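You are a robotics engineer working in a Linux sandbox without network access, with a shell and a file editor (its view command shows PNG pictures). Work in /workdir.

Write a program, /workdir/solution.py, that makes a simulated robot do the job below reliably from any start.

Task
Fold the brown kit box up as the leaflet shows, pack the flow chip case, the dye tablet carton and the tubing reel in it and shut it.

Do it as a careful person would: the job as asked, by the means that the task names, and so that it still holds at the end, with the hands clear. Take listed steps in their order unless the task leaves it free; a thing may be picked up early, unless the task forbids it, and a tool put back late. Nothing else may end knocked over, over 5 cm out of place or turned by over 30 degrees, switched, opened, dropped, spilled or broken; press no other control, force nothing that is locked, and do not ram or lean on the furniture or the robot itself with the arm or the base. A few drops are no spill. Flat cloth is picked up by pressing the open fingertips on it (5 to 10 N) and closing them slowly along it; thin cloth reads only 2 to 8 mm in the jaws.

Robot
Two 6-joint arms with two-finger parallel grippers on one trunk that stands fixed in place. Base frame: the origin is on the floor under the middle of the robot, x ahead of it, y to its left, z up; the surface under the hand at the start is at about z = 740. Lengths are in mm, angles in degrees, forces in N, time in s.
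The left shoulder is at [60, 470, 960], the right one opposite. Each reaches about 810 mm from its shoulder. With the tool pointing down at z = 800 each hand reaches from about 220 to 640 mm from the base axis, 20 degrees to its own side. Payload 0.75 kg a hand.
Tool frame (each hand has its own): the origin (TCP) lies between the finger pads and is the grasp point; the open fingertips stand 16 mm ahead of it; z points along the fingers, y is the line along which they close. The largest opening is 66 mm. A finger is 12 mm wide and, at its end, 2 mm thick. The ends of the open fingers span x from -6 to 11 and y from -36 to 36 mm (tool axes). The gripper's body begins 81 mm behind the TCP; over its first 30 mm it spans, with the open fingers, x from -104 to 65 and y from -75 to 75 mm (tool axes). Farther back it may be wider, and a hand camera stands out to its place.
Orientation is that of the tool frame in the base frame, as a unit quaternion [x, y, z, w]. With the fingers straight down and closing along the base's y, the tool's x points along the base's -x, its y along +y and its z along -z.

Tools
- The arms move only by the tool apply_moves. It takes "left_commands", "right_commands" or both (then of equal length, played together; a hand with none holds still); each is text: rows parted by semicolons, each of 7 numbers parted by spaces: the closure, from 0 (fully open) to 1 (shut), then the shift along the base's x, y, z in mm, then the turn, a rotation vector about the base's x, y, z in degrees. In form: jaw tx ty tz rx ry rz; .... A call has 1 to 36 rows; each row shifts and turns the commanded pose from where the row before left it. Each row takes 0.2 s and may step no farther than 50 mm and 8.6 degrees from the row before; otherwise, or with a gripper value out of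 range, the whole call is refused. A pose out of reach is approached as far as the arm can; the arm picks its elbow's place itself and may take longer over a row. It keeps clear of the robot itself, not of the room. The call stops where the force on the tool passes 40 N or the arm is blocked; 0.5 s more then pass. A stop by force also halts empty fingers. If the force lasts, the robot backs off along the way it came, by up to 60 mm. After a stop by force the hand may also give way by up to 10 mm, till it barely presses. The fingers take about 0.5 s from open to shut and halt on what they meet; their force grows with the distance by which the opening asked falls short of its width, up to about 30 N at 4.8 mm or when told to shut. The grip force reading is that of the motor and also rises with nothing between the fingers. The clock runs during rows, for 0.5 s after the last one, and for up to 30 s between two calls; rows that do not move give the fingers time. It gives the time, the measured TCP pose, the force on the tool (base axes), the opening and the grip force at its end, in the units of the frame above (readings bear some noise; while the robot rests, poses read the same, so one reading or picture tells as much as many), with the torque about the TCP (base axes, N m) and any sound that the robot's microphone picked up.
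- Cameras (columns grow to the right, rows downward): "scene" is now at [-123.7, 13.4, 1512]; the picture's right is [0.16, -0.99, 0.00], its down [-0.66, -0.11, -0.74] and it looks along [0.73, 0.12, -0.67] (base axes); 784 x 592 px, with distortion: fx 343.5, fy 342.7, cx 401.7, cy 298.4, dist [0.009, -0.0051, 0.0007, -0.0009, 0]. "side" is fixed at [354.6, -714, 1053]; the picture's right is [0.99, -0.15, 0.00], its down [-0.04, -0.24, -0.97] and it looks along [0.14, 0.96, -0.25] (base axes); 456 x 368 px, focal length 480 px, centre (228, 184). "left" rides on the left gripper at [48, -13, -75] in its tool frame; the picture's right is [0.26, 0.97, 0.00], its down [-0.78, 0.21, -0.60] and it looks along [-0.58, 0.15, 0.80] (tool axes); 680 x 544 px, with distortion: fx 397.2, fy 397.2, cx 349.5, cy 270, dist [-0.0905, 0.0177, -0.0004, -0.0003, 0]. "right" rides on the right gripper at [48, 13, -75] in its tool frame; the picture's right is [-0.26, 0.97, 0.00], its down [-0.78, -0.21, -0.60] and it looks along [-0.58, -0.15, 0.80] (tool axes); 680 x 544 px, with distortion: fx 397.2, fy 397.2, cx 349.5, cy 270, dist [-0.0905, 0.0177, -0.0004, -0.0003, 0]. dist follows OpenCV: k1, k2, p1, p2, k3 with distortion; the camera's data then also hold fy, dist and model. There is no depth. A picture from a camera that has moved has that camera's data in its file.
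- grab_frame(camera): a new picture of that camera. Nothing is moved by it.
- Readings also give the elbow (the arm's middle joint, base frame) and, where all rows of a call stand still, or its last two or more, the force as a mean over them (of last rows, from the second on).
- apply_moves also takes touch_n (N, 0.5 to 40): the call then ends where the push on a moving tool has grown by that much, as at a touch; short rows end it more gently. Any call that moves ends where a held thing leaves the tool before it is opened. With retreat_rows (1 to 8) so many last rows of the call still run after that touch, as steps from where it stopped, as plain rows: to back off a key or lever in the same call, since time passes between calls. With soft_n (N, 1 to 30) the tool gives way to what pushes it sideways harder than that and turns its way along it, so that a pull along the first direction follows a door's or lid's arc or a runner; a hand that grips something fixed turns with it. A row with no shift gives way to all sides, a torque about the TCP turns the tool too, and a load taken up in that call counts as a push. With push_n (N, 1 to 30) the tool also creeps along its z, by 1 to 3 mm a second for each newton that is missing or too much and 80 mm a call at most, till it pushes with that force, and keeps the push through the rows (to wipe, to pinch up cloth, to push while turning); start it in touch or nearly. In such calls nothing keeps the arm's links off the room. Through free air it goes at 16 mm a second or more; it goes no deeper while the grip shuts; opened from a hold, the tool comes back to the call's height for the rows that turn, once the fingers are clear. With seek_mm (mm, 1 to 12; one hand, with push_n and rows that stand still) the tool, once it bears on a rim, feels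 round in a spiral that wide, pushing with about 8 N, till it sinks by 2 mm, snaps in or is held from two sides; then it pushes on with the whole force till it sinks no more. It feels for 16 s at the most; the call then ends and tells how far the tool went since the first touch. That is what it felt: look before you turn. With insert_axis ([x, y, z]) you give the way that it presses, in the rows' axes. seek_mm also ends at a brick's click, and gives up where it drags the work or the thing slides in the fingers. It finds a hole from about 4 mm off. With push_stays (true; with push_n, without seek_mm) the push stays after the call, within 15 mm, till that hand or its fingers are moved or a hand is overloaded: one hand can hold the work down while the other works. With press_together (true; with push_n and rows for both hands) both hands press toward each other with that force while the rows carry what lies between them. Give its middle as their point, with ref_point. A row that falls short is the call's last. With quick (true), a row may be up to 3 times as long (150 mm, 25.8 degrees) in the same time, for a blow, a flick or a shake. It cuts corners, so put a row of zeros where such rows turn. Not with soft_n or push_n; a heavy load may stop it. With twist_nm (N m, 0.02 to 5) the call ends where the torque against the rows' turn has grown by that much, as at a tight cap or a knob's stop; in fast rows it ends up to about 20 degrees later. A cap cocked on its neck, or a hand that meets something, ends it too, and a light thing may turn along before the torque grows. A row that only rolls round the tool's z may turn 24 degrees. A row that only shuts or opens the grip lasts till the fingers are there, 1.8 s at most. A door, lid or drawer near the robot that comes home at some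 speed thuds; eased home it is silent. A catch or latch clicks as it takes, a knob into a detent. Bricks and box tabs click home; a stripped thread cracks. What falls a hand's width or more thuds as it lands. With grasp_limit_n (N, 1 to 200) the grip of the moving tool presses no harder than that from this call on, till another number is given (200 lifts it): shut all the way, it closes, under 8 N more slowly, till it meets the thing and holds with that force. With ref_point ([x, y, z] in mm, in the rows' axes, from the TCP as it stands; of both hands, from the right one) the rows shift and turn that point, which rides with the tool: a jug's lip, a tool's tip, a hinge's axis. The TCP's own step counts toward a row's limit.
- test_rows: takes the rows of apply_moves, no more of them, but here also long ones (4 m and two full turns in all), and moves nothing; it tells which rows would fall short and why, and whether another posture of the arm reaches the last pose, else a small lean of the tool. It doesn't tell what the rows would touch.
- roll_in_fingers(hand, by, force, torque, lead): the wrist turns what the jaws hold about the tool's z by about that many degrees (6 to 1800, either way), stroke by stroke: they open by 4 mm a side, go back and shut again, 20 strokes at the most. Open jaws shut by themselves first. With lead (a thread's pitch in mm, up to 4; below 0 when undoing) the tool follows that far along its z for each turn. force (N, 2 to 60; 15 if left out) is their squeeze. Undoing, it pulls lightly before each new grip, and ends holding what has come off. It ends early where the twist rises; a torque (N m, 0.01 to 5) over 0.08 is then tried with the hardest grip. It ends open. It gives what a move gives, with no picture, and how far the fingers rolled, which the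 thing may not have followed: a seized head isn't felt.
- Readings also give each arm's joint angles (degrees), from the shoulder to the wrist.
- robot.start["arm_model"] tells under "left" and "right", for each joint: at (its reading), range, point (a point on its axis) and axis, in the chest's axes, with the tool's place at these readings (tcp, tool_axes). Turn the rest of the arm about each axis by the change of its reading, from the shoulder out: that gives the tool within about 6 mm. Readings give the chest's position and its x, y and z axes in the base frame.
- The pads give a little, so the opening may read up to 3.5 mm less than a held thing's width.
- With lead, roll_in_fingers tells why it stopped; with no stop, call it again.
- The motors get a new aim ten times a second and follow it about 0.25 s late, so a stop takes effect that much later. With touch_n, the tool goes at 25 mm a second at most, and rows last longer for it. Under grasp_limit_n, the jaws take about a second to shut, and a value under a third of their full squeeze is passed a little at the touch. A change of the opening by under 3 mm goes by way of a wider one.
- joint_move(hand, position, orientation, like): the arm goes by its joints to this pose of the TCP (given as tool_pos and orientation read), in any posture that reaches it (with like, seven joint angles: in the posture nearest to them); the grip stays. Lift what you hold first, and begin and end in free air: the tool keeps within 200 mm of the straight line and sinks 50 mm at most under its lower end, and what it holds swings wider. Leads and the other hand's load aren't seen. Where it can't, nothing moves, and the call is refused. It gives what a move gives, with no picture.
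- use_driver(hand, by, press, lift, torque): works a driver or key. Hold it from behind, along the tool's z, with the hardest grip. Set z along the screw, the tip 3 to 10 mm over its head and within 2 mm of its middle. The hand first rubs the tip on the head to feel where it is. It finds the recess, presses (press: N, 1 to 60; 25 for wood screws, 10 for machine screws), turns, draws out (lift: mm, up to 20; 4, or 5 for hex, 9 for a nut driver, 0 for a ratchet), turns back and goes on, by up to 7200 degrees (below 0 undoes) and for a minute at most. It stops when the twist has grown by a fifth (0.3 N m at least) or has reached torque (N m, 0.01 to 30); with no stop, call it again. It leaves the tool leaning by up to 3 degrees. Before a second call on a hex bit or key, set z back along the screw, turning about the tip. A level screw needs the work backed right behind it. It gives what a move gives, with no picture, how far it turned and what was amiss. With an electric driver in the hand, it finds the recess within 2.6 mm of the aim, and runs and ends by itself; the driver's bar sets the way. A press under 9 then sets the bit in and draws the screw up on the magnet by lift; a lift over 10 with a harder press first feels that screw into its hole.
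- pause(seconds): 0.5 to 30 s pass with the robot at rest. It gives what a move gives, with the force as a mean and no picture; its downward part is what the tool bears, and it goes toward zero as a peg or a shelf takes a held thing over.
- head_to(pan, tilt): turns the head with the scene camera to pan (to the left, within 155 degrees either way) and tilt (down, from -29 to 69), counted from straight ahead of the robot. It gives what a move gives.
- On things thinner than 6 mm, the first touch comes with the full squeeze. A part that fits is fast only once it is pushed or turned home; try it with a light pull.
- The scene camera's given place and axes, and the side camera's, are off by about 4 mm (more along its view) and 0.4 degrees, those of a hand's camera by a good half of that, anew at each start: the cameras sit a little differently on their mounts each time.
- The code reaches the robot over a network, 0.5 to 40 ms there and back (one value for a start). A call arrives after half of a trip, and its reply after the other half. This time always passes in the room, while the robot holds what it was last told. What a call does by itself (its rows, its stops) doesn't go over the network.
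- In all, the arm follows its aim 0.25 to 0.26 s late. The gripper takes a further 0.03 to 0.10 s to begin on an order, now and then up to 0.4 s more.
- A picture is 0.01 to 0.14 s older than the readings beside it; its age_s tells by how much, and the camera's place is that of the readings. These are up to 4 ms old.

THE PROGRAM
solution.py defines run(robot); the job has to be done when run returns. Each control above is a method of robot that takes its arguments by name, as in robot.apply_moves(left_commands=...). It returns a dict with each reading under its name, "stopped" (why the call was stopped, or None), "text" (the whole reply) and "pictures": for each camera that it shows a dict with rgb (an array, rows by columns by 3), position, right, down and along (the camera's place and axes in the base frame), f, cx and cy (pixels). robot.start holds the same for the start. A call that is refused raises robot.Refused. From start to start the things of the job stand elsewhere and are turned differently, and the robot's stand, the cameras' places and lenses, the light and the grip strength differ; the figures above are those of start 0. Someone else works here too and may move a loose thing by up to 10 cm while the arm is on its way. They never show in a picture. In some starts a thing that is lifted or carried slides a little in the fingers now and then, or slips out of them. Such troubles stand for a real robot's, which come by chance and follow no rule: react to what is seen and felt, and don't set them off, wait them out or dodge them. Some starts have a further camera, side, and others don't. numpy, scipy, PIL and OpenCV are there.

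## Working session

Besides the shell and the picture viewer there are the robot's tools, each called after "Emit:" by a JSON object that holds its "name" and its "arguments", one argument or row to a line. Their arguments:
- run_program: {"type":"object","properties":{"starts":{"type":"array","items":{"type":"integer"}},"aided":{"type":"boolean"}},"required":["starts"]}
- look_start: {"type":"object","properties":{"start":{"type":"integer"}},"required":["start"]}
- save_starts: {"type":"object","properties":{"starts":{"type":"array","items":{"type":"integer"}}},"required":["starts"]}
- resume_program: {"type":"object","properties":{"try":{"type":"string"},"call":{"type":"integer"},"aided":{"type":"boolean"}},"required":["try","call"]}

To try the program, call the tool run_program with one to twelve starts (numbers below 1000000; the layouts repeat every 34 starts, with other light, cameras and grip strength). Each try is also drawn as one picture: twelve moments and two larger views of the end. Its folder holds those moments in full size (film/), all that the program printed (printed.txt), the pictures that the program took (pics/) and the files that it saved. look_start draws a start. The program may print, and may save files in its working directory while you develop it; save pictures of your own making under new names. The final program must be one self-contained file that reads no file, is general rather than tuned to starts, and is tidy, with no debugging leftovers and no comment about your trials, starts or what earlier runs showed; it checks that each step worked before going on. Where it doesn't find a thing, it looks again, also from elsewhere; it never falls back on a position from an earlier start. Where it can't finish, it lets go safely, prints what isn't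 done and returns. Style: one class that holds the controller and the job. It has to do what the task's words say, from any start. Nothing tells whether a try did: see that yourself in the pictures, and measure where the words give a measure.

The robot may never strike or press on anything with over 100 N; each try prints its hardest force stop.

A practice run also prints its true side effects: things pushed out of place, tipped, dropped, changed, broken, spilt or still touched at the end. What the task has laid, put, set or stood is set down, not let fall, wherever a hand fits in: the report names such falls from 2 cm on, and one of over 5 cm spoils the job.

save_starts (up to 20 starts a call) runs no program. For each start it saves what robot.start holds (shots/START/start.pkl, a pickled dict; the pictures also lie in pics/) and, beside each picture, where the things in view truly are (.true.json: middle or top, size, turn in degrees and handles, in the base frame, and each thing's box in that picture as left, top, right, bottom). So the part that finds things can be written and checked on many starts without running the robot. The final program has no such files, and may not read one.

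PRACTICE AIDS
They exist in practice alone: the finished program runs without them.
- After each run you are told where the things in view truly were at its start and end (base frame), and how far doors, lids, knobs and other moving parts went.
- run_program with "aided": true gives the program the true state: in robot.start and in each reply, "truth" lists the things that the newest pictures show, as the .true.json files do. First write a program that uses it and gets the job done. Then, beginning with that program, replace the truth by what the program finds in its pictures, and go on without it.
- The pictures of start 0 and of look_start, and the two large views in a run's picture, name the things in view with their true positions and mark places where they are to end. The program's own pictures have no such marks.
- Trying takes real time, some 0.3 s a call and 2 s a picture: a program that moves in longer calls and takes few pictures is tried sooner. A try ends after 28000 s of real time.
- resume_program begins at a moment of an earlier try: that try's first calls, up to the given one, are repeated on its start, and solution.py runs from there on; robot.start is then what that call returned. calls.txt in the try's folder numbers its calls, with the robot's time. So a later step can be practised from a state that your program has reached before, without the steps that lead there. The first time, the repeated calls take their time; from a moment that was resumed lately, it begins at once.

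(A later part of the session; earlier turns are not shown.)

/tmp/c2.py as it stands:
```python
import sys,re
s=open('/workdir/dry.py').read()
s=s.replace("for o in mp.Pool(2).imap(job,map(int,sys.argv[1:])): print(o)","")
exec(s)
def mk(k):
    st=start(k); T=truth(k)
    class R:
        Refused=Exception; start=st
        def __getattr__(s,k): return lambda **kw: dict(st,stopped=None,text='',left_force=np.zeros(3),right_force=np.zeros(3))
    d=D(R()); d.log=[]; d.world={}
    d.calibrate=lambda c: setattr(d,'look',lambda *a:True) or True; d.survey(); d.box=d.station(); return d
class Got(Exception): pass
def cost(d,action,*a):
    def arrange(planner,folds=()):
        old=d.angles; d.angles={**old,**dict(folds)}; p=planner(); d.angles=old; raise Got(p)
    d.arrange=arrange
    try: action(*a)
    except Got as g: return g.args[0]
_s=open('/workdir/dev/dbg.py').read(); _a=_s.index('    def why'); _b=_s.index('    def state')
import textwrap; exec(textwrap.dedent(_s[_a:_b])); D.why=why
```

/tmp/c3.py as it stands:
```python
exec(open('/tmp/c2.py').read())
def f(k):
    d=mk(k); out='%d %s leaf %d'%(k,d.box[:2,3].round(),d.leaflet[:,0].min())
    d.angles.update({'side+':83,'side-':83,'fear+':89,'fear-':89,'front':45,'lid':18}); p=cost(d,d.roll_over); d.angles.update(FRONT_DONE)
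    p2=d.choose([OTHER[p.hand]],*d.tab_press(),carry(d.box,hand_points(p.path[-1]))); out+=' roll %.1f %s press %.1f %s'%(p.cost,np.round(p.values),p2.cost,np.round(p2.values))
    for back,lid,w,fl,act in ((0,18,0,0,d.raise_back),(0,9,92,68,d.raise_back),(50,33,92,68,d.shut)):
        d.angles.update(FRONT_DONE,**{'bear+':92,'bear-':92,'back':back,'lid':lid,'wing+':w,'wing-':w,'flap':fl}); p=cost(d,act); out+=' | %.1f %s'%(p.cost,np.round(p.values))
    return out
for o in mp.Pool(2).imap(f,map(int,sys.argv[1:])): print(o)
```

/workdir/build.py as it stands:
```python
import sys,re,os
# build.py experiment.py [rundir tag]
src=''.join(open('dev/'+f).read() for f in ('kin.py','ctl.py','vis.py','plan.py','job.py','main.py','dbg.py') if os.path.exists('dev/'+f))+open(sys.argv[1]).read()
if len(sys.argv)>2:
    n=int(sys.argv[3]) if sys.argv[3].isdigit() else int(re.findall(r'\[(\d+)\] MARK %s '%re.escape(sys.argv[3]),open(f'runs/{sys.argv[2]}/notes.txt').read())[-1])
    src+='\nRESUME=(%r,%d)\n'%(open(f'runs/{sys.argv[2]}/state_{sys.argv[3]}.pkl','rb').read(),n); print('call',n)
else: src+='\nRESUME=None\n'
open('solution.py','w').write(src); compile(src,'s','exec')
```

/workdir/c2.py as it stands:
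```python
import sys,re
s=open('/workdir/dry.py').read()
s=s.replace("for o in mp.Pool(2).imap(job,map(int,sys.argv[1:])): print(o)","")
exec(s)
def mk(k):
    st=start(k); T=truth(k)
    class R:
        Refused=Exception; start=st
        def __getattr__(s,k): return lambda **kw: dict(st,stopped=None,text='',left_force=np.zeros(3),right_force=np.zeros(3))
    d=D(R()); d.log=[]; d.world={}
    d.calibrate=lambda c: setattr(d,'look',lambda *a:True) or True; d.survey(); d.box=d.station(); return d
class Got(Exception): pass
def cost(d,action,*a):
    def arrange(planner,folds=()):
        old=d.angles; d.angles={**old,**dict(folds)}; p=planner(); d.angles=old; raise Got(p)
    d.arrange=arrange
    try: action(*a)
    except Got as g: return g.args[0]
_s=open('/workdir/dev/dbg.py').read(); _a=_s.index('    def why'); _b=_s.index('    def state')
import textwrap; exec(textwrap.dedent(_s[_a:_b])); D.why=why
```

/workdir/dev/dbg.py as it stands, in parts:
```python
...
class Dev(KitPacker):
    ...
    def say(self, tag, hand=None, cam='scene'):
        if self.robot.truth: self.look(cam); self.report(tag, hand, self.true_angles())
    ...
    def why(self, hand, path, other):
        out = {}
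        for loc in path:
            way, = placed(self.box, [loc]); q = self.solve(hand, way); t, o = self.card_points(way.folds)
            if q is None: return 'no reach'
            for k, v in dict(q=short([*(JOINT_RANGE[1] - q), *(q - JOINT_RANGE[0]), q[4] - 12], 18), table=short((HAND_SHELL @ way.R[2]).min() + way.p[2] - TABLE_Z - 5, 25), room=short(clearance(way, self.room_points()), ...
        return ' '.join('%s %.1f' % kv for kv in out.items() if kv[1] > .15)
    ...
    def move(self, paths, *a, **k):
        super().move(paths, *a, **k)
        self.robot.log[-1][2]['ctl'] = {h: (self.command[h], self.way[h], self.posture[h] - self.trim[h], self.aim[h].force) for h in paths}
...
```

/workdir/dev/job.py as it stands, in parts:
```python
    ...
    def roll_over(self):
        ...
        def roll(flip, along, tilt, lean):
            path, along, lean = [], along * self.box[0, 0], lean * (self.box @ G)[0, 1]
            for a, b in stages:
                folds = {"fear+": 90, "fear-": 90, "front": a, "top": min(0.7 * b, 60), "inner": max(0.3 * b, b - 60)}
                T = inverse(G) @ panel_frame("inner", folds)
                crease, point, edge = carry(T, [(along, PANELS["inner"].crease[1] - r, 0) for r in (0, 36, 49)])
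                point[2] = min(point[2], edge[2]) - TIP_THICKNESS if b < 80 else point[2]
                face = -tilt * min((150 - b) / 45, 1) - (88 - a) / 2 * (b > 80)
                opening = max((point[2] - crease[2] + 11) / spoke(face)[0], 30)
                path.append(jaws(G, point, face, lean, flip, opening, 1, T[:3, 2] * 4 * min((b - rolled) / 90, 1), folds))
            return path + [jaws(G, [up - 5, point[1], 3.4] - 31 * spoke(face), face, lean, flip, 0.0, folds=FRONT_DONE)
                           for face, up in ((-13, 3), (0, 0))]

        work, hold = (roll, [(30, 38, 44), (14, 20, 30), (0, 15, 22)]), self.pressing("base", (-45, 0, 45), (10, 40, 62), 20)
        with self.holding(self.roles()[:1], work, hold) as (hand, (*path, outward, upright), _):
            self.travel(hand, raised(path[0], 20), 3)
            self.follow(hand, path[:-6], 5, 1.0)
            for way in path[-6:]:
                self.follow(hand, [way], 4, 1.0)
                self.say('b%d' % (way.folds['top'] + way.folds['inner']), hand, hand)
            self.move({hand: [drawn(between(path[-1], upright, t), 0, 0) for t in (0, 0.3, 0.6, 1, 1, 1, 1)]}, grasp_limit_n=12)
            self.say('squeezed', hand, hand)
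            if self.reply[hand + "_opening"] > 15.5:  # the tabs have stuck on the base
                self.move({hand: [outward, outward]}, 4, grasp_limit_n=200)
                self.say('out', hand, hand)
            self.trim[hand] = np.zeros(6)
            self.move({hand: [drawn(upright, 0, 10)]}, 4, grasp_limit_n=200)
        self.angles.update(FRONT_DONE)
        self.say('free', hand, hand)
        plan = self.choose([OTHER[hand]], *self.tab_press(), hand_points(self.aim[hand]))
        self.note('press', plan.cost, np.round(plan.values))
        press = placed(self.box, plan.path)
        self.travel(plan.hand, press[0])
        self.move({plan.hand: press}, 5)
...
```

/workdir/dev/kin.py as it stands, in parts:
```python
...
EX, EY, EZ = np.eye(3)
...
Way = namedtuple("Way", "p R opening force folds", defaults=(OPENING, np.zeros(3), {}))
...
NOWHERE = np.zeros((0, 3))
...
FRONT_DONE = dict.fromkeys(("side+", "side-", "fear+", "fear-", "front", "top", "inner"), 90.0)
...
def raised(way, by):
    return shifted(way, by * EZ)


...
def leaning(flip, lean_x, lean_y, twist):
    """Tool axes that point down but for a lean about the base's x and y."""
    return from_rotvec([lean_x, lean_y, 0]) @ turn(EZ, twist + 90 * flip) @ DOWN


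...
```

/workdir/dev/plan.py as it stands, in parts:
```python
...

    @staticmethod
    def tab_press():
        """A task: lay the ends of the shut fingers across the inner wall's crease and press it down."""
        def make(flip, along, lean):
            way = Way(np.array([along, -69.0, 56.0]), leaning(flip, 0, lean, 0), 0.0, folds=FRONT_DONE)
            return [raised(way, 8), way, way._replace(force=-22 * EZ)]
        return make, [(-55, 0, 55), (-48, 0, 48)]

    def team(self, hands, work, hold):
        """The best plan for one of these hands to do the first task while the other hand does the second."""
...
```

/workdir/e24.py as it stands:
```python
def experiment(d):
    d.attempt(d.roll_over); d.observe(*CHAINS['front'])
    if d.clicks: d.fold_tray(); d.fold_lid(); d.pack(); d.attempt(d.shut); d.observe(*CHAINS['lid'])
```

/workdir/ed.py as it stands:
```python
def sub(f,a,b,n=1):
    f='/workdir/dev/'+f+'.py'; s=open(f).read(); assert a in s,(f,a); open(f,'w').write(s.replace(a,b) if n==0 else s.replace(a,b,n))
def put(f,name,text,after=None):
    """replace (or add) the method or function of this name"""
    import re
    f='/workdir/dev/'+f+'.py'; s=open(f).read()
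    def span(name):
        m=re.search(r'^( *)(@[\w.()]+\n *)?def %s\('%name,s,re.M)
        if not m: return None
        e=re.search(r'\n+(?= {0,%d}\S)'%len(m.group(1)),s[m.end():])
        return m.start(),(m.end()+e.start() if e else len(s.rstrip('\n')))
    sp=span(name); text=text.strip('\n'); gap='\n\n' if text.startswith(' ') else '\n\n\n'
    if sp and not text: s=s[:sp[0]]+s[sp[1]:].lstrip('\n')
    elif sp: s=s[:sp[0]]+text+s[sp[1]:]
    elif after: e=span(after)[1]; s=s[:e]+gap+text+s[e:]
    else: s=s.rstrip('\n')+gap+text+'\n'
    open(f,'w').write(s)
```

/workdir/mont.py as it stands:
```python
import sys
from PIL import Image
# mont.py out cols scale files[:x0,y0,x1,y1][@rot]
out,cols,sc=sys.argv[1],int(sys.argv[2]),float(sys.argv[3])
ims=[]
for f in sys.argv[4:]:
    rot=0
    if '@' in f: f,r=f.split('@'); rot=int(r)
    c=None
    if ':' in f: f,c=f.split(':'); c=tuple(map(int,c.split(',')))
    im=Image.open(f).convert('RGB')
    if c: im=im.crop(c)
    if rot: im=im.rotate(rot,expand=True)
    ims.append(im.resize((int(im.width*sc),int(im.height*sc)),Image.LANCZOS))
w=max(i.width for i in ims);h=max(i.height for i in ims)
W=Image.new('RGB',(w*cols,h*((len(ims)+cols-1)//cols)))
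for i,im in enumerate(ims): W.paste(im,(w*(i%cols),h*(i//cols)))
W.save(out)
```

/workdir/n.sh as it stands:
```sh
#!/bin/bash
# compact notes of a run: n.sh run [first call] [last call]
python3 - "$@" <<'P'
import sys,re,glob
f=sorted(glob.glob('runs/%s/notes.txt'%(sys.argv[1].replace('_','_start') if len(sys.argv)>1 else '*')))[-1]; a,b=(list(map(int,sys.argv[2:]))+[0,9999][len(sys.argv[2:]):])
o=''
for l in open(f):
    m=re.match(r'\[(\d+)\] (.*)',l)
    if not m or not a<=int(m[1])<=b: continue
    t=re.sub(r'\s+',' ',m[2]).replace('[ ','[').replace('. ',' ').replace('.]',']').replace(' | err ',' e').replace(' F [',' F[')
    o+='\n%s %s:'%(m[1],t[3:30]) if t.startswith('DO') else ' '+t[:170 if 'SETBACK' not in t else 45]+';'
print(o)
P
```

```bash
cd /workdir && for r in 051_9 052_9 053_9 054_9; do echo "== $r"; ./n.sh $r | cut -c1-1500; done; grep -n -A32 "def roll_over" old/dev_0700/job.py
```

```text
== 051_9

407 roll_over: plan left 0.34 [-1 3 21 8]; b77 fear+=105 fear-=102 front=92 inner=12 top=55 e[1 3 2] F[0 0 5] o 44; b89 fear+=100 inner=24 top=59 e[1 1 1] F[2 -2 6] o 49; b101 inner=40 side-=84 top=54 e[1 1 3] F[3 -4 9] o 48; b113 fear+=92 fear-=92 front=89 inner=64 e[0 -1 -3] F[0 -1 4] o 46; b125 fear+=89 fear-=89 inner=74 top=58 e[1 0 -3] F[1 -1 5] o 42; b137 inner=83 e[1 0 0] F[3 0 5] o 37; b150 inner=93 e[1 1 1] F[2 0 6] o 32; squeezed inner=111 side+=88 side-=88 top=62 e[0 3 1] F[1 1 7] o 14; in inner=117 e[0 3 3] F[2 -2 16] o 9; in e[0 3 3] F[1 -1 15] o 9; in e[0 3 2] F[2 -2 14] o 9; => front=52 inner=70 side+=84 side-=81 top=34; ERR [1 1 -0] top+16 inner-18;
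== 052_9

407 roll_over: plan left 0.13 [-1 0 20 0]; b89 fear+=99 fear-=102 front=91 inner=23 top=58 e[0 1 3] F[1 -1 7] o 50; b101 inner=37 side-=85 e[0 2 2] F[-1 2 6] o 50; b113 fear+=89 fear-=90 front=86 inner=51 side+=87 top=70 e[0 -3 -3] F[0 1 3] o 46; b125 inner=60 e[4 -1 -4] F[2 1 4] o 42; b137 inner=68 e[3 0 -2] F[2 1 3] o 36; b150 inner=79 side-=88 e[3 0 -1] F[3 1 3] o 30; squeezed front=89 inner=99 top=73 e[-1 2 3] F[3 -1 10] o 14; free inner=109 top=69 e[1 2 3] F[-2 3 -1] o 10; press 1.79 [-1 65 -34 48 -33]; travel right 1.50; pressed e[9 -4 -2] F[0 -2 17] o 0; open top=73 e[2 2 4] F[-2 1 -2] o 9; open inner=107 e[2 2 4] F[-1 0 0] o 13; open e[2 2 4] F[-2 1 -1] o 16; => box=[405 35 742 179 0]; ERR [-0 0 -0] top+18 inner-17;
== 053_9

407 roll_over: plan left 0.72 [-1 2 20 5]; b98 fear+=102 fear-=103 front=91 inner=31 side-=84 top=60 e[1 2 2] F[1 0 8] o 52; b110 inner=55 top=51 e[1 2 2] F[1 0 8] o 51; b110 fear+=89 fear-=89 front=85 inner=68 side+=87 top=60 e[6 -1 -8] F[-2 6 3] o 41; b114 inner=77 side-=87 top=57 e[8 1 -10] F[-2 5 1] o 31; b128 e[6 1 -2] F[3 1 5] o 31; b140 e[2 2 1] F[2 0 5] o 31; b146 inner=87 e[-2 0 2] F[2 0 3] o 31; b150 front=88 inner=92 e[-3 0 2] F[2 1 2] o 32; squeezed front=90 inner=118 top=61 e[-2 1 3] F[-1 2 0] o 10; in e[-3 7 10] F[5 -2 7] o 13; in back=2 box=[404 39 744 177 2] e[-3 7 10] F[3 0 6] o 12; in e[-4 8 10] F[3 -1 6] o 12; in e[-4 7 10] F[3 -2 6] o 12; => back=-1 box=[404 40 741 177 0] front=52 inner=71 side+=84 side-=81 top=34;
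== 054_9

407 roll_over: plan left 0.16 [-1 35 20 0]; b89 fear+=101 fear-=101 front=90 inner=24 top=61 e[0 1 1] F[0 -1 5] o 50; b101 inner=38 side-=84 top=56 e[0 2 3] F[-1 0 10] o 50; b113 fear+=89 fear-=89 front=86 inner=53 side+=87 side-=87 top=70 e[0 -3 -4] F[1 0 4] o 46; b125 inner=56 top=75 e[3 -1 -3] F[3 0 3] o 42; b137 inner=65 e[3 -1 -1] F[4 0 5] o 37; b150 inner=74 e[2 0 0] F[3 0 4] o 30; squeezed front=89 inner=82 top=83 e[-1 5 4] F[2 0 11] o 18; out inner=110 top=66 e[-1 -4 0] F[0 -1 3] o 12; free top=70 e[0 2 1] F[2 -2 1] o 10; press 4.19 [1 17 63]; SETBACK no free way for the right hand; => box=[405 32 742 176 0] front=52 inner=63 side+=84 side-=81 top=45; ERR [2 0 0] top+42 inner-56 side-+9;
160:    def roll_over(self):
161-        """Push the inner wall over the ears and wipe it down with one finger, then squeeze it and rock its tabs home."""
162-        G, clicks = self.hinge("top", {"front": 90}), self.clicks
163-        front, rolled = self.angles["front"] - 12, min(self.angles["top"] + self.angles["inner"], 80)
164-        stages = ([(a, rolled, 18) for a in steps(front, 90, 12)] + [(90, a, 15) for a in steps(rolled, 100, 15)[1:]]
165-                  + [(90, 112, 15), (90, 122, 20), (90, 131, 27), (90, 141, 33), (90, 149, 40)])
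166-
167-        def roll(flip, along, tilt, lean):
168-            path = []
169-            for a, b, radius in stages:
170-                top = min(0.7 * b, 80)
171-                folds = {"fear+": 90, "fear-": 90, "front": a, "top": top, "inner": b - top}
172-                T = inverse(G) @ panel_frame("inner", folds)
173-                point = carry(T, [along, PANELS["inner"].crease[1] - radius, 0]) - TIP_THICKNESS * EZ * (b < 80)
174-                point[2] = min(point[2], carry(T, [along, -183, 0])[2] - TIP_THICKNESS) if b < 80 else point[2]
175-                force = T[:3, 2] * CREASE / radius * min(b / 50, 1) if b < 90 else -EX * CREASE / radius
176-                path.append(jaws(G, point, -tilt * min((149 - b) / 40, 1), lean, flip, 30, 1, force, folds))
177-            return path + [jaws(G, [up - 5, point[1], 3.4] - 33 * spoke(face), face, lean, flip, 0.0, folds=FRONT_DONE)
178-                           for face, up in ((0, 0), (-13, 3), (16, -4))]
179-
180-        work, hold = (roll, [(-30, 0, 30), (14, 20, 30), (-30, 0, 30)]), self.pressing("base", (-45, 0, 45), (10, 40, 62), 20)
181-        with self.holding(self.roles()[:1], work, hold) as (hand, (*path, upright, out, inward), _):
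182-            self.travel(hand, raised(path[0], 30), 3)
183-            self.follow(hand, path[:-5], 5, 1.0)
184-            self.say('100', hand, hand)
185-            self.follow(hand, path[-5:], 4, 1.0)
186-            self.move({hand: [between(path[-1], upright, t)._replace(opening=0) for t in (0, 0.3, 0.6, 1, 1, 1, 1)]}, grasp_limit_n=10)
187-            self.say('squeezed', hand, hand)
188-            for attempt in range(4):
189-                self.move({hand: [out, out]}, 4, grasp_limit_n=200)
190-                self.say('out', hand, hand)
191-                self.move({hand: [inward, inward]}, 4)
192-                self.say('in', hand, hand)
```

```bash
cd /workdir && for r in 048_5 048_7 048_13 048_19; do echo "== $r"; ./n.sh $r | grep -E "fold_side|roll_over" | cut -c1-520; done; ls runs/054_start9/pics | tail -12; ls runs/052_start9/pics | tail -22
```

```text
== 048_5
215 fold_side side+ 146: plan right 0.61 [1 20 0 25 45]; peak back=0 bear+=-14 box=[373 43 741 -177 0] fear+=-14 side+=141 e[3.3 -2.7 1.6] F[8 3 7] o 47; => bear+=-1 fear+=-1 side+=84;
252 fold_side side- 146: plan left 0.23 [1 11 8 39 37]; peak bear-=-9 box=[373 44 741 -177 0] fear-=-9 side-=139 e[-4.2 -0.3 1.8] F[-6 0 6] o 37; => box=[373 44 742 -177 0] fear-=-1 side-=82;
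435 roll_over: plan left 0.70 [-1 0 20 0]; 100 fear+=114 fear-=108 front=93 inner=11 side+=82 side-=81 top=60 e[-0.5 -1.9 5.8] F[6 -9 21] o 29; SETBACK a move ended early: stopped in row 2 ; => box=[375 45 742 -179 0] fear+=88 fear-=88 front=52 inner=1 top=32;
469 roll_over: plan left 0.71 [-1 1 20 1]; 100 box=[375 45 741 -179 0] fear+=95 fear-=96 front=89 inner=10 side+=89 side-=89 top=86 e[1.5 -1.6 -1.5] F[2 0 9] o 31; squeezed fear+=90 fear-=90 inner=62 side+=90 side-=91 top=97 e[-1.1 6.8 3.8] F[-4 7 -1] o 22; out inner=103 side+=89 side-=89 top=71 e[-1.6 -4.4 1.7] F[1 -2 4] o 13; in front=90 inner=107 top=73 e[-1.8 7.4 6.6] F[3 -2 6] o 13; out top=71 e[-1.6 -4.5 -1.9] F[-2 3 1] o 12; heard: click, click; in box=[375 45 743 -179 1] inner=100 top=81 e[-1.3 7.4 5.9] F[4
== 048_7
204 fold_side side+ 146: plan right 0.27 [-1 -3 1 -36 45]; peak back=0 bear+=-11 box=[410 -58 741 -7 0] fear+=-11 side+=140 e[3.6 -0.4 2 ] F[4 -2 8] o 46; => box=[410 -58 742 -7 0] fear+=-1 side+=83;
243 fold_side side- 146: plan left 0.29 [-1 -25 0 -31 34]; peak bear+=-1 bear-=-12 box=[410 -58 741 -7 0] fear-=-12 side-=140 e[-1.5 -1.4 2.1] F[-5 3 7] o 36; => bear-=-1 box=[411 -57 742 -7 0] fear-=-1 lid=17 side-=83;
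403 roll_over: plan right 0.72 [1 -20 22 -11]; 100 box=[415 -29 741 3 0] fear+=98 fear-=98 front=91 inner=34 top=56 e[-0 -1.8 3 ] F[-4 -4 16] o 31; stop stopped in row 2 (right hand):; squeezed box=[416 -29 741 3 0] fear+=90 fear-=90 front=89 inner=110 side+=87 side-=87 e[1.4 3.7 4 ] F[-1 0 2] o 18; out box=[416 -28 741 3 0] front=90 inner=120 e[2.6 -5.3 -0.3] F[0 -1 1] o 12; in back=2 box=[416 -28 743 3 1] inner=118 top=61 e[3 7.3 8 ] F[-5 -2 7] o 13; out back=0 box=[416 -28 741 4 0] inner=120 top=56 e[3.2 -5.1 -1
460 roll_over: plan right 0.72 [-1 -2 21 -7]; 100 fear+=117 fear-=115 front=83 inner=42 side+=88 side-=88 top=62 e[0.3 8 14.1] F[-12 -2 28] o 29; SETBACK a move ended early: stopped in row 2 ; => box=[415 -10 742 3 0] fear-=89 front=52 inner=34 side+=83 side-=84 top=46;
489 roll_over: plan right 0.71 [-1 -19 20 -7]; 100 box=[415 -11 741 3 0] fear+=94 fear-=91 front=81 inner=50 side+=85 top=55 e[1.4 -1.8 1.1] F[-1 -2 7] o 31; squeezed fear+=90 fear-=90 front=89 inner=92 side+=88 side-=88 top=77 e[3.8 2.7 6.2] F[3 2 0] o 15; out front=90 inner=112 top=64 e[4 -5.8 3.3] F[0 -4 4] o 12; heard: click, click; in box=[415 -11 742 3 1] inner=100 top=81 e[3.8 7 9.4] F[-2 -4 6] o 13; => box=[415 -11 742 3 0] top=79;
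== 048_13
211 fold_side side+ 146: plan right 0.88 [-1 25 0 7 37]; peak back=0 bear+=-13 box=[367 59 741 -178 0] fear+=-13 side+=141 e[1.3 0.6 0.7] F[7 5 7] o 39; => bear+=-1 box=[366 59 742 -178 0] fear+=-1 side+=83;
248 fold_side side- 146: plan left 0.20 [1 9 14 40 37]; peak bear-=-9 box=[367 60 741 -178 0] fear-=-9 lid=15 side-=139 e[-4.9 0.2 2.2] F[-6 0 6] o 38; => fear-=-1 side-=82;
404 roll_over: plan left 0.73 [-1 0 20 0]; 100 fear+=104 fear-=104 front=92 inner=14 side+=83 top=61 e[-1.4 -2.2 5.7] F[3 -6 19] o 30; SETBACK a move ended early: stopped in row 2 ; => box=[369 62 741 -179 0] fear+=89 fear-=89 front=51 inner=12 lid=16 top=31;
436 roll_over: plan left 0.71 [-1 -4 20 -9]; 100 fear+=98 fear-=98 front=91 inner=27 side+=85 side-=85 top=66 e[0 -0.5 1.5] F[2 0 10] o 31; squeezed box=[369 63 741 -179 0] fear+=90 fear-=90 front=89 inner=63 side+=90 side-=90 top=97 e[-2 5.7 3.4] F[-3 5 -1] o 22; out inner=107 side+=88 side-=88 top=69 e[-2.5 -5.7 1.4] F[1 -1 1] o 12; heard: click, click; in box=[369 63 742 -179 1] front=90 inner=101 top=79 e[-2.5 6.5 6.7] F[2 -3 6] o 13; => box=[369 63 741 -179 0] front=90 inner=100;
== 048_19
178 fold_side side+ 146: plan right 0.78 [1 13 0 26 45]; peak back=0 bear+=-14 box=[373 63 741 -178 0] fear+=-14 side+=141 e[3.1 -1.7 0.9] F[5 2 8] o 46; => bear+=-1 fear+=-1 side+=84;
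215 fold_side side- 146: plan left 0.20 [-1 25 8 30 47]; peak bear-=-9 fear-=-9 side-=139 e[-4.9 -0.4 1.9] F[-5 0 4] o 49; => fear-=-1 side-=82;
358 roll_over: plan left 0.72 [-1 0 20 0]; 100 box=[376 69 741 -178 0] fear+=110 fear-=106 front=92 inner=14 side+=83 top=60 e[-0.9 -1.5 6.1] F[5 -11 23] o 30; SETBACK a move ended early: stopped in row 2 ; => box=[377 67 742 -179 0] fear+=89 fear-=88 front=52 inner=2 lid=24 top=32;
390 roll_over: plan left 0.74 [-1 0 20 0]; 100 box=[377 67 741 -179 0] fear+=95 fear-=95 front=89 inner=11 lid=18 side+=89 side-=89 top=87 e[0.8 -2.6 -0.7] F[2 -1 9] o 31; squeezed fear+=90 fear-=90 inner=62 side+=90 side-=90 top=97 e[-1.7 6.5 5.1] F[-2 5 -1] o 21; out inner=67 top=93 e[-1.8 -1.8 3 ] F[0 0 4] o 19; in fear+=92 fear-=92 front=91 inner=74 side+=89 side-=89 top=87 e[-2 14 10.2] F[2 3 10] o 25; out fear+=90 fear-=90 inner=108 top=69 e[-2.4 -5 2.8] F[2 -2 6] o 12; heard: click, click; in box=[378 67 741
489_left.json
489_left.png
491_left.json
491_left.png
494_left.json
494_left.png
502_scene.json
502_scene.png
503_left.json
503_left.png
504_right.json
504_right.png
485_left.json
485_left.png
487_left.json
487_left.png
489_left.json
489_left.png
492_left.json
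492_left.png
498_left.json
498_left.png
501_left.json
501_left.png
503_left.json
503_left.png
505_left.json
505_left.png
513_scene.json
513_scene.png
514_left.json
514_left.png
515_right.json
515_right.png
```

```bash
cd /workdir && cat > p.py <<'E'
from ed import *
put('plan','tab_press','''
    @staticmethod
    def tab_press():
        """A task: lay the ends of the shut fingers across the inner wall's crease and press it down."""
        def make(flip, along, lean_x, lean_y):
            way = Way(np.array([along, -69.5, 57.0]), leaning(flip, lean_x, lean_y, 0), 0.0, folds=FRONT_DONE)
            return [raised(way, 8), way, way._replace(force=-24 * EZ)]
        return make, [(-55, 0, 55), (-20, 0, 20), (-48, 0, 48)]
''')
sub('job','''for face, up in ((-13, 3), (0, 0))]''','''for face, up in ((-13, 3), (16, -4), (0, 0))]''')
sub('job','(*path, outward, upright)','(*path, outward, inward, upright)')
sub('job','''            if self.reply[hand + "_opening"] > 15.5:  # the tabs have stuck on the base
                self.move({hand: [outward, outward]}, 4, grasp_limit_n=200)
                self.say('out', hand, hand)
''','''            for _ in range(2):
                if self.clicks == clicks:
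                    self.move({hand: [outward, outward, inward, inward]}, 4, grasp_limit_n=200)
                    self.say('rocked', hand, hand)
''')
E
python3 p.py; OMP_NUM_THREADS=1 python3 /tmp/c3.py 9 7 21 30 3 4 13 32
```

```text
9 [420.  60.] leaf 692 roll 0.2 [-1. 37. 22.  9.] press 0.3 [ -1.  55. -20.  40.] | 0.4 [1. 0. 0.] | 1.9 [1. 0. 0.] | 0.1 [1. 0. 0.]
7 [390. -60.] leaf 632 roll 0.2 [ 1. 38. 20. 15.] press 0.2 [ -1. -55. -20. -32.] | 0.4 [1. 0. 0.] | 2.1 [1. 0. 0.] | 0.1 [-1.  0.  0.]
21 [320.  60.] leaf 477 roll 0.2 [-1. 36. 22. 10.] press 1.6 [ -1.  55. -10.  28.] | 0.5 [1. 0. 0.] | 1.8 [1. 0. 0.] | 0.1 [1. 0. 0.]
30 [370.  60.] leaf 508 roll 0.2 [-1. 38. 20. 15.] press 0.5 [ -1.  55. -20.  27.] | 0.5 [1. 0. 0.] | 1.9 [1. 0. 0.] | 0.1 [1. 0. 0.]
3 [420.  60.] leaf 736 roll 0.2 [-1. 37. 22.  9.] press 0.3 [ -1.  55. -20.  40.] | 0.4 [1. 0. 0.] | 1.9 [1. 0. 0.] | 0.1 [1. 0. 0.]
4 [390. -60.] leaf 596 roll 0.2 [ 1. 38. 20. 15.] press 0.2 [ -1. -55. -20. -32.] | 0.4 [1. 0. 0.] | 2.1 [1. 0. 0.] | 0.1 [-1.  0.  0.]multiprocessing.pool.RemoteTraceback: 
"""
Traceback (most recent call last):
  File "/tmp/c3.py", line 3, in f
    d=mk(k); out='%d %s leaf %d'%(k,d.box[:2,3].round(),d.leaflet[:,0].min())
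                                                        ~~~~~~~~~~~~~~~~~~^^
ValueError: zero-size array to reduction operation minimum which has no identity
"""

The above exception was the direct cause of the following exception:

Traceback (most recent call last):
  File "/tmp/c3.py", line 9, in <module>
    for o in mp.Pool(2).imap(f,map(int,sys.argv[1:])): print(o)
             ~~~~~~~~~~~~~~~^^^^^^^^^^^^^^^^^^^^^^^^^
ValueError: zero-size array to reduction operation minimum which has no identity
```

```bash
cd /workdir && cat > /tmp/c5.py <<'E'
exec(open('/workdir/c2.py').read())
d=mk(9)
for back,lid,w,fl,act in ((0,18,0,0,d.raise_back),(0,9,92,68,d.raise_back),(50,33,92,68,d.shut)):
    d.angles.update(FRONT_DONE,**{'bear+':92,'bear-':92,'back':back,'lid':lid,'wing+':w,'wing-':w,'flap':fl}); p=cost(d,act)
    print(back,lid,p.cost)
    for w in p.path: print('  ',w.p.round(),'el %d'%np.degrees(np.arcsin(-w.R[2,2])),'b%d l%d'%(w.folds['back'],w.folds['lid']),w.force.round(1),d.why(p.hand,[w],NOWHERE))
E
OMP_NUM_THREADS=1 python3 /tmp/c5.py; ./n.sh 050_3 470 | cut -c1-420
```

```text
0 18 0.42731404490953173
   [  0. 350.  35.] el 39 b0 l18 [0. 0. 0.] 
   [  0. 295.  35.] el 39 b0 l18 [ 0.  -0.3  1. ] 
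   [  0. 281.  53.] el 37 b0 l26 [ 0.  -0.4  0.9] 
   [  0. 263.  70.] el 35 b0 l34 [ 0.  -0.6  0.8] 
   [  0. 242.  85.] el 34 b0 l42 [ 0.  -0.7  0.7] 
   [  0. 219.  96.] el 34 b0 l50 [ 0.  -0.8  0.6] 
   [  0. 195. 103.] el 34 b0 l58 [ 0.  -0.8  0.5] 
   [  0. 176. 103.] el 34 b0 l66 [ 0.  -0.9  0.4] 
   [  0. 159. 100.] el 34 b0 l74 [ 0.  -1.   0.3] 
   [  0. 127.   5.] el 45 b12 l79 [ 0.  -0.7  3.5] table 0.2
   [  0. 122.   7.] el 45 b21 l69 [ 0.  -1.3  3.3] 
   [  0. 117.  15.] el 42 b31 l57 [ 0.  -1.9  3. ] 
   [  0. 111.  22.] el 39 b41 l44 [ 0.  -2.4  2.7] 
   [  0. 104.  29.] el 36 b51 l36 [ 0.  -2.8  2.2] 
   [ 0. 97. 33.] el 34 b61 l36 [ 0.  -3.1  1.7] 
   [ 0. 91. 36.] el 34 b71 l36 [ 0.  -3.4  1.1] 
   [ 0. 85. 38.] el 34 b81 l36 [ 0.  -3.5  0.5] 
   [ 0. 78. 39.] el 34 b91 l36 [ 0.  -3.6 -0.1] 
0 9 1.6467904447460107
   [  0. 317.   6.] el 39 b0 l9 [0. 0. 0.] table 0.6
   [  0. 262.   6.] el 39 b0 l9 [ 0.  -0.2  1. ] table 0.6
   [  0. 255.  20.] el 39 b0 l17 [ 0.  -0.3  1. ] 
   [  0. 243.  33.] el 37 b0 l25 [ 0.  -0.4  0.9] 
   [  0. 228.  44.] el 35 b0 l33 [ 0.  -0.6  0.8] 
   [  0. 211.  55.] el 34 b0 l41 [ 0.  -0.7  0.7] 
   [  0. 192.  62.] el 34 b0 l49 [ 0.  -0.8  0.6] 
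   [  0. 172.  65.] el 34 b0 l57 [ 0.  -0.8  0.5] 
   [  0. 158.  63.] el 34 b0 l65 [ 0.  -0.9  0.4] 
   [  0. 147.  57.] el 34 b0 l74 [ 0.  -1.   0.3] 
   [  0. 127.   5.] el 45 b12 l79 [ 0.  -0.7  3.5] table 0.2
   [  0. 122.   7.] el 45 b21 l69 [ 0.  -1.3  3.3] 
   [  0. 117.  15.] el 42 b31 l57 [ 0.  -1.9  3. ] 
   [  0. 111.  22.] el 39 b41 l44 [ 0.  -2.4  2.7] 
   [  0. 104.  29.] el 36 b51 l36 [ 0.  -2.8  2.2] 
   [ 0. 97. 33.] el 34 b61 l36 [ 0.  -3.1  1.7] 
   [ 0. 91. 36.] el 34 b71 l36 [ 0.  -3.4  1.1] 
   [ 0. 85. 38.] el 34 b81 l36 [ 0.  -3.5  0.5] 
   [ 0. 78. 39.] el 34 b91 l36 [ 0.  -3.6 -0.1] 
50 33 0.14694436836168145
   [  0. 165.  24.] el 39 b44 l41 [0. 0. 0.] 
   [  0. 110.  24.] el 39 b44 l41 [ 0.  -2.5  2.6] 
   [  0. 103.  30.] el 36 b53 l33 [ 0.  -2.9  2.1] 
   [ 0. 97. 34.] el 34 b62 l33 [ 0.  -3.2  1.6] 
   [ 0. 91. 37.] el 34 b72 l33 [ 0.  -3.4  1.1] 
   [ 0. 85. 38.] el 34 b81 l33 [ 0.  -3.5  0.5] 
   [ 0. 78. 39.] el 34 b91 l33 [ 0.  -3.6 -0.1] 
   [ 0. 61. 59.] el 37 b91 l47 [ 0.  -2.  -2.2] 
   [ 0. 58. 54.] el 41 b90 l59 [ 0. -0. -3.] 
 => ; ERR [0 0 0] bear++8;
478 fold_ear bear+ 161: plan right 0.21 [1 40 -35 -7 6]; peak bear+=159 box=[397 21 742 -178 0] e[2 -1 0] F[-2 0 -2] o 0; => bear+=94;
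512 fold_ear bear- 161: plan right 0.19 [1 40 -18 8 -10]; peak bear-=159 e[-2 -1 0] F[2 3 1] o 0; => ;
544 raise_back: shift 5.01 [0 0 0] 5.01; plan right 5.01 [1 0 0]; SETBACK the hands have no room; => ;
547 raise_back: plan right 0.53 [1 -25 -10]; deep back=8 lid=66 e[1 -2 1] F[-1 1 0] o 0; peak back=62 box=[402 23 741 -177 0] lid=79 e[-4 -2 8] F[8 14 16] o 0; => back=31 flap=31 lid=44;
575 lead_panel wing+ 24: plan right 0.10 [1 31 62]; peak wing+=89 e[2 -2 0] F[2 2 0] o 2; => wing+=49;
596 lead_panel wing- 24: shift 6.24 [0 -105 0] 0.56; slide left 0.10 [1 -8 26]; => bear-=94 box=[404 -82 741 -178 0]; plan right 0.38 [1 -33 -70]; peak box=[403 -85 742 -179 0] wing-=89 e[-1 3 1] F[-4 -2 -2] o 2; => wing-=49;
626 fold_on_lid wing+ 153: shift inf [0 0 0] inf; plan None inf ; SETBACK the hands have no room; => ;
629 fold_on_lid wing+ 153: shift inf [0 0 0] inf; plan None inf ; SETBACK the hands have no room; => ;
632 fold_on_lid wing+ 153: shift inf [0 0 0] inf; plan None inf ; SETBACK the hands have no room; => ;
635 fold_on_lid wing+ 153: shift inf [0 0 0] inf; plan None inf ; SETBACK the hands have no room; => ;
638 fold_on_lid wing+ 153: shift inf [0 0 0] inf; plan None inf ; SETBACK the hands have no room; => ; EXC RuntimeError('the wing+ panel does not stay folded') [('fold', 1558), ('fold_lid', 1632)];
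```

```bash
cd /workdir; python3 build.py e24.py 050_start9 407
```

```text
call 407
```

Emit:
{"name": "resume_program", "arguments": {
  "try": "050_start9",
  "call": 407,
  "aided": true
}}

```text
start 9: the program ran to its end; ended at 1993 s after 468 calls; force stops 0; side effects: none; picture: runs/055_start9/film.png
truly, at the start (base frame, mm): brown kit box middle [470.0, 89.0, 741.0], turned 152.0 degrees; flow chip case middle [391.0, 271.0, 749.0], turned 21.0 degrees; brown kit box inside top [469.0, 87.0, 743.0], turned 152.0 degrees; dye tablet carton middle [374.0, 359.0, 749.0], turned -31.0 degrees; tubing reel middle [521.0, -333.0, 749.0], turned 34.0 degrees; brown kit box right front ear middle [424.0, 230.0, 741.0], turned to -0.0 degrees (shut 90.0, open 0.0); brown kit box right side middle [375.0, 140.0, 741.0], turned to -0.0 degrees (shut 90.0, open 0.0); brown kit box lid middle [375.0, -86.0, 741.0], turned to -0.0 degrees (shut 90.0, open 0.0); brown kit box right lid wing middle [289.0, -43.0, 741.0], turned to 0.0 degrees (shut 90.0, open 0.0); brown kit box back wall middle [421.0, -1.0, 741.0], turned to -0.0 degrees (shut 90.0, open 0.0); brown kit box right back ear middle [327.0, 50.0, 741.0], turned to 0.0 degrees (shut 90.0, open 0.0); brown kit box front wall middle [518.0, 179.0, 741.0], turned to -0.0 degrees (shut 90.0, open 0.0); brown kit box wall top middle [532.0, 204.0, 741.0], turned to -0.0 degrees (shut 90.0, open 0.0); brown kit box inner wall middle [546.0, 229.0, 741.0], turned to -0.0 degrees (shut 90.0, open 0.0); brown kit box lid flap middle [331.0, -168.0, 741.0], turned to 0.0 degrees (shut 90.0, open 0.0); brown kit box left lid wing middle [458.0, -135.0, 741.0], turned to 0.0 degrees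 (shut 90.0, open 0.0)
truly, at the end (base frame, mm): brown kit box middle [493.0, 247.0, 741.0], turned -171.0 degrees; flow chip case middle [523.0, 233.0, 752.0], turned -172.0 degrees; brown kit box inside top [493.0, 245.0, 743.0], turned -171.0 degrees; dye tablet carton middle [519.0, 274.0, 752.0], turned -171.0 degrees; tubing reel middle [454.0, 253.0, 752.0], turned -54.0 degrees; brown kit box right front ear middle [429.0, 310.0, 768.0], turned to 89.6 degrees (shut 90.0, open 0.0); brown kit box wall top middle [481.0, 319.0, 793.0], turned to 85.7 degrees (shut 90.0, open 0.0); brown kit box right side middle [412.0, 233.0, 767.0], turned to 89.0 degrees (shut 90.0, open 0.0); brown kit box front wall middle [480.0, 322.0, 767.0], turned to 89.4 degrees (shut 90.0, open 0.0); brown kit box inner wall middle [481.0, 315.0, 768.0], turned to 93.5 degrees (shut 90.0, open 0.0); brown kit box right lid wing middle [432.0, 127.0, 855.0], turned to 81.2 degrees (shut 90.0, open 0.0); brown kit box lid flap middle [513.0, 125.0, 929.0], turned to 69.7 degrees (shut 90.0, open 0.0); brown kit box left front ear middle [533.0, 328.0, 768.0], turned to 89.6 degrees (shut 90.0, open 0.0); brown kit box right back ear middle [452.0, 168.0, 767.0], turned to 94.6 degrees (shut 90.0, open 0.0); brown kit box lid middle [513.0, 122.0, 848.0], turned to 33.4 degrees (shut 90.0, open 0.0); brown kit box left side middle [574.0, 260.0, 767.0], turned to 89.0 degrees (shut 90.0, open 0.0)
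truly, parts that move: brown kit box right front ear turns from 90 (shut) to 0 (open) degrees: -0 at the start, -0 to 109.6 on the way, 89.6 at the end; brown kit box right side turns from 90 (shut) to 0 (open) degrees: -0 at the start, -0 to 90 on the way, 89 at the end; brown kit box lid turns from 90 (shut) to 0 (open) degrees: -0 at the start, -0 to 74 on the way, 33.4 at the end; brown kit box right lid wing turns from 90 (shut) to 0 (open) degrees: 0 at the start, 0 to 151.2 on the way, 81.2 at the end; brown kit box back wall turns from 90 (shut) to 0 (open) degrees: -0 at the start, -1.4 to 90.5 on the way, 45.2 at the end; brown kit box right back ear turns from 90 (shut) to 0 (open) degrees: 0 at the start, -0.8 to 161.7 on the way, 94.6 at the end; brown kit box front wall turns from 90 (shut) to 0 (open) degrees: -0 at the start, -0 to 92.2 on the way, 89.4 at the end; brown kit box wall top turns from 90 (shut) to 0 (open) degrees: -0 at the start, -0 to 96.9 on the way, 85.7 at the end
EXCEPTION
```

```bash
cd /workdir; ./n.sh
```

```text
407 roll_over: plan left 0.23 [-1 37 21 6]; b89 fear+=101 fear-=101 front=90 inner=28 top=60 e[0 1 0] F[1 -1 4] o 51; b101 side-=86 top=66 e[0 4 2] F[-1 2 7] o 51; b113 fear+=89 fear-=89 front=85 inner=35 side+=89 side-=89 top=83 e[1 -2 -2] F[2 0 4] o 46; b125 inner=38 top=88 e[1 -1 -1] F[2 1 4] o 42; b137 front=88 inner=48 top=93 e[1 -1 -2] F[3 0 2] o 36; b150 inner=54 e[1 0 0] F[3 1 4] o 31; squeezed inner=63 top=97 e[1 6 4] F[-1 2 7] o 21; rocked front=90 inner=101 top=79 e[-1 8 8] F[4 -3 6] o 13; heard: click, click; rocked back=2 box=[405 39 744 177 2] e[-1 8 9] F[4 -3 7] o 12; free e[-1 1 1] F[-3 3 -1] o 10; press 0.29 [-1 55 -20 43]; pressed back=-1 inner=90 top=89 e[-1 2 -4] F[0 0 23] o 0; open top=92 e[-2 -1 3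] F[-3 1 -1] o 9; open inner=87 e[-2 -1 3] F[-1 1 -1] o 14; open e[-2 -1 3] F[-1 1 0] o 16; => ;
470 fold_ear bear+ 161: plan right 0.23 [1 40 -34 -11 44]; peak bear+=162 e[1 0 -1] F[0 1 0] o 1; => ;
502 fold_ear bear- 161: plan right 0.17 [1 43 -22 0 31]; peak bear+=95 bear-=156 e[0 0 0] F[2 3 1] o 0; => ;
534 raise_back: plan right 0.46 [1 0 0]; deep back=11 bear-=92 box=[407 39 741 177 0] lid=74 e[-6 1 4] F[2 5 3] o 0; under back=15 lid=68 e[-7 9 -3] F[1 10 0] o 0; peak back=86 box=[410 42 741 179 0] lid=39 e[0 0 -1] F[-2 2 0] o 0; => back=44;
564 lead_panel wing+ 24: plan right 0.09 [1 30 75]; peak back=30 inner=90 lid=23 wing+=88 e[2 -3 1] F[0 -2 0] o 2; => back=32 lid=27 top=88 wing+=45;
585 lead_panel wing- 24: plan right 0.20 [1 -33 -68]; peak lid=21 wing-=88 e[-2 2 -1] F[-3 -3 -1] o 2; => lid=26 wing-=47;
606 lead_panel flap 20: plan right 0.08 [1 0 0]; peak back=-1 box=[409 39 741 178 0] flap=87 lid=8 e[-1 2 1] F[2 3 1] o 2; => back=3 flap=45 lid=15;
627 fold_on_lid wing+ 153: plan right 0.71 [1 25 14 40 41]; peak box=[408 37 765 178 12] lid=8 wing+=151 e[1 -1 -1] F[4 0 4] o 42; => box=[408 40 741 178 0] lid=14 wing+=90;
666 fold_on_lid wing- 153: plan right 0.58 [-1 -4 11 -37 45]; peak box=[407 36 763 179 12] lid=7 wing-=157 e[0 1 -2] F[-3 0 3] o 45; => box=[407 38 741 179 0] lid=13 wing-=93;
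703 fold_on_lid flap 114: plan right 0.66 [1 5 19 20 41]; peak box=[407 36 757 179 9] flap=120 lid=5 e[1 -3 -1] F[1 4 1] o 42; => box=[407 37 741 179 0] flap=70 lid=11;
736 raise_back: shift 2.14 [28 0 0] 1.45; slide left 0.08 [1 0 0]; => box=[433 37 741 179 0]; plan right 1.47 [1 0 0]; deep back=31 lid=51 e[-1 -3 6] F[1 2 1] o 0; under back=35 lid=48 e[-2 -3 6] F[-1 -1 -2] o 0; peak back=90 lid=36 e[0 -2 0] F[4 7 4] o 0; => back=49; ERR [0 1 -0] wing-+9;
774 move_thing tubing reel: shift 1.45 [0 -35 12] 0.36; slide left 0.08 [1 0 0]; => box=[435 1 741 -169 0] inner=93; ERR [1 2 0] wing-+7; plan right 0.35 [-1 -10 96 83]; seen [2.35 -0.71 0 ] 2.0322764; => tub=[395 6 752 -53 0]; ERR [1 2 0] wing-+7; MOVED;
804 move_thing flow chip case: shift inf [0 35 0] 1.00; slide left 0.09 [1 0 0]; => back=46 box=[435 34 741 -169 0] top=86 tub=[396 40 752 -53 0]; plan left 1.00 [-1 28 -44 -39]; seen [-1.89 1.01 -1 ] 1.1935415; => flo=[464 10 752 -171 0] wing+=81; MOVED;
834 move_thing dye tablet carto: plan left 0.24 [1 6 35 -101]; seen [0.9 -1.78 -6 ] 1.2004964; => dye=[460 61 752 -171 0];
851 move_thing flow chip case: slide left 0.16 [1 27 15]; TRACK False 0.01; => box=[493 247 741 -171 0] dye=[519 274 752 -171 0] flo=[523 233 752 -172 0] lid=33 tub=[454 253 752 -54 0]; ERR [94 201 0]; TRACK False 0.01; => ; ERR [94 201 0]; TRACK False 0.01; => ; ERR [94 201 0]; TRACK False 0.02; => ; ERR [94 201 0]; TRACK False 0.02; => ; ERR [94 201 0]; TRACK False 0.02; => ; ERR [94 201 0]; TRACK False -0.00; => ; ERR [94 201 0]; TRACK False -0.01; => ; ERR [94 201 0]; TRACK False -0.00; => ; ERR [94 201 0]; TRACK False -0.01; => ; ERR [94 201 0]; TRACK False -0.01; => ; ERR [94 201 0]; TRACK False -0.01; => ; ERR [94 201 0]; EXC RuntimeError('the box is not to be seen') [('observe', 1491), ('observe',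 1765), ('pack', 1665)];
```

```bash
cd /workdir && cat t15.py pic.py; ls runs/055_start9/pics | grep png | sed -n '/^84/p;/^85/p'
```

```text
# t15.py runs: find_things on all 3-camera observations and close looks, against truth
import sys; from t13 import *
def one(c):
    run,sh,fs=c; d=D(sh[0]['state']); d.cams={s['name']:(s,f) for s,f in zip(sh,fs)}; seen={}; out=[]
    for s in sh: seen.update(s['truth'])
    if len(sh)<3 or 'brown kit box' not in seen: return []
    cams=[d.look(s['name']) for s in sh]
    for n in SIZES:
        if n not in seen: continue
        r=[d.find_thing(c,n) for c in cams]; k=int(np.argmax([x[0] for x in r]))
        e=[None if T is None else round(np.linalg.norm(T[:2,3]-seen[n]['centre'][:2])) for _,T in r]
        out.append((run,sh[0]['n'],n[:4],e[k],e,[round(float(x[0]),2) for x in r]))
    return out
R=sum(mp.Pool(2).map(one,[c for r in sys.argv[1:] for c in list(cases(r))[::int(os.environ.get('S',1))]]),[])
bad=[r for r in R if r[3] is None or r[3]>12]; print(len(R),len(bad)); [print(*b) for b in bad[:25]]
# pic.py run call -> picture path
import sys,pickle,glob,os
def pics(run):
    run=run if 'start' in run else run.replace('_','_start')
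    sh,log=pickle.load(open(f'/workdir/runs/{run}/log.pkl','rb'))
    fs=sorted(glob.glob(f'/workdir/runs/{run}/pics/*.png'),key=lambda f:int(os.path.basename(f).split('_')[0]))
    return sh,fs
if __name__=='__main__':
    sh,fs=pics(sys.argv[1]); fs=fs[len(fs)-len(sh):]
    for n in sys.argv[2:]:
        print(*[f for s,f in zip(sh,fs) if s['n']==int(n)])
852_scene.png
853_left.png
854_right.png
856_scene.png
```

```bash
cd /workdir && OMP_NUM_THREADS=1 python3 t15.py 055_9; python3 mont.py /tmp/m.png 2 1 runs/055_start9/pics/852_scene.png runs/055_start9/pics/853_left.png runs/055_start9/pics/854_right.png runs/055_start9/pics/856_scene.png; python3 pic.py 055_9 849 850 851
```

```text
63 3
055_9 849 flow 13 [13, 11, None] [1.04, 1.02, 0.5]
055_9 849 dye  24 [24, 45, None] [1.34, 1.03, 0.5]
055_9 864 flow 16 [14, 19, 16] [1.01, 0.72, 1.89]
/workdir/runs/055_start9/pics/899_scene.png
/workdir/runs/055_start9/pics/900_left.png
/workdir/runs/055_start9/pics/901_right.png
```

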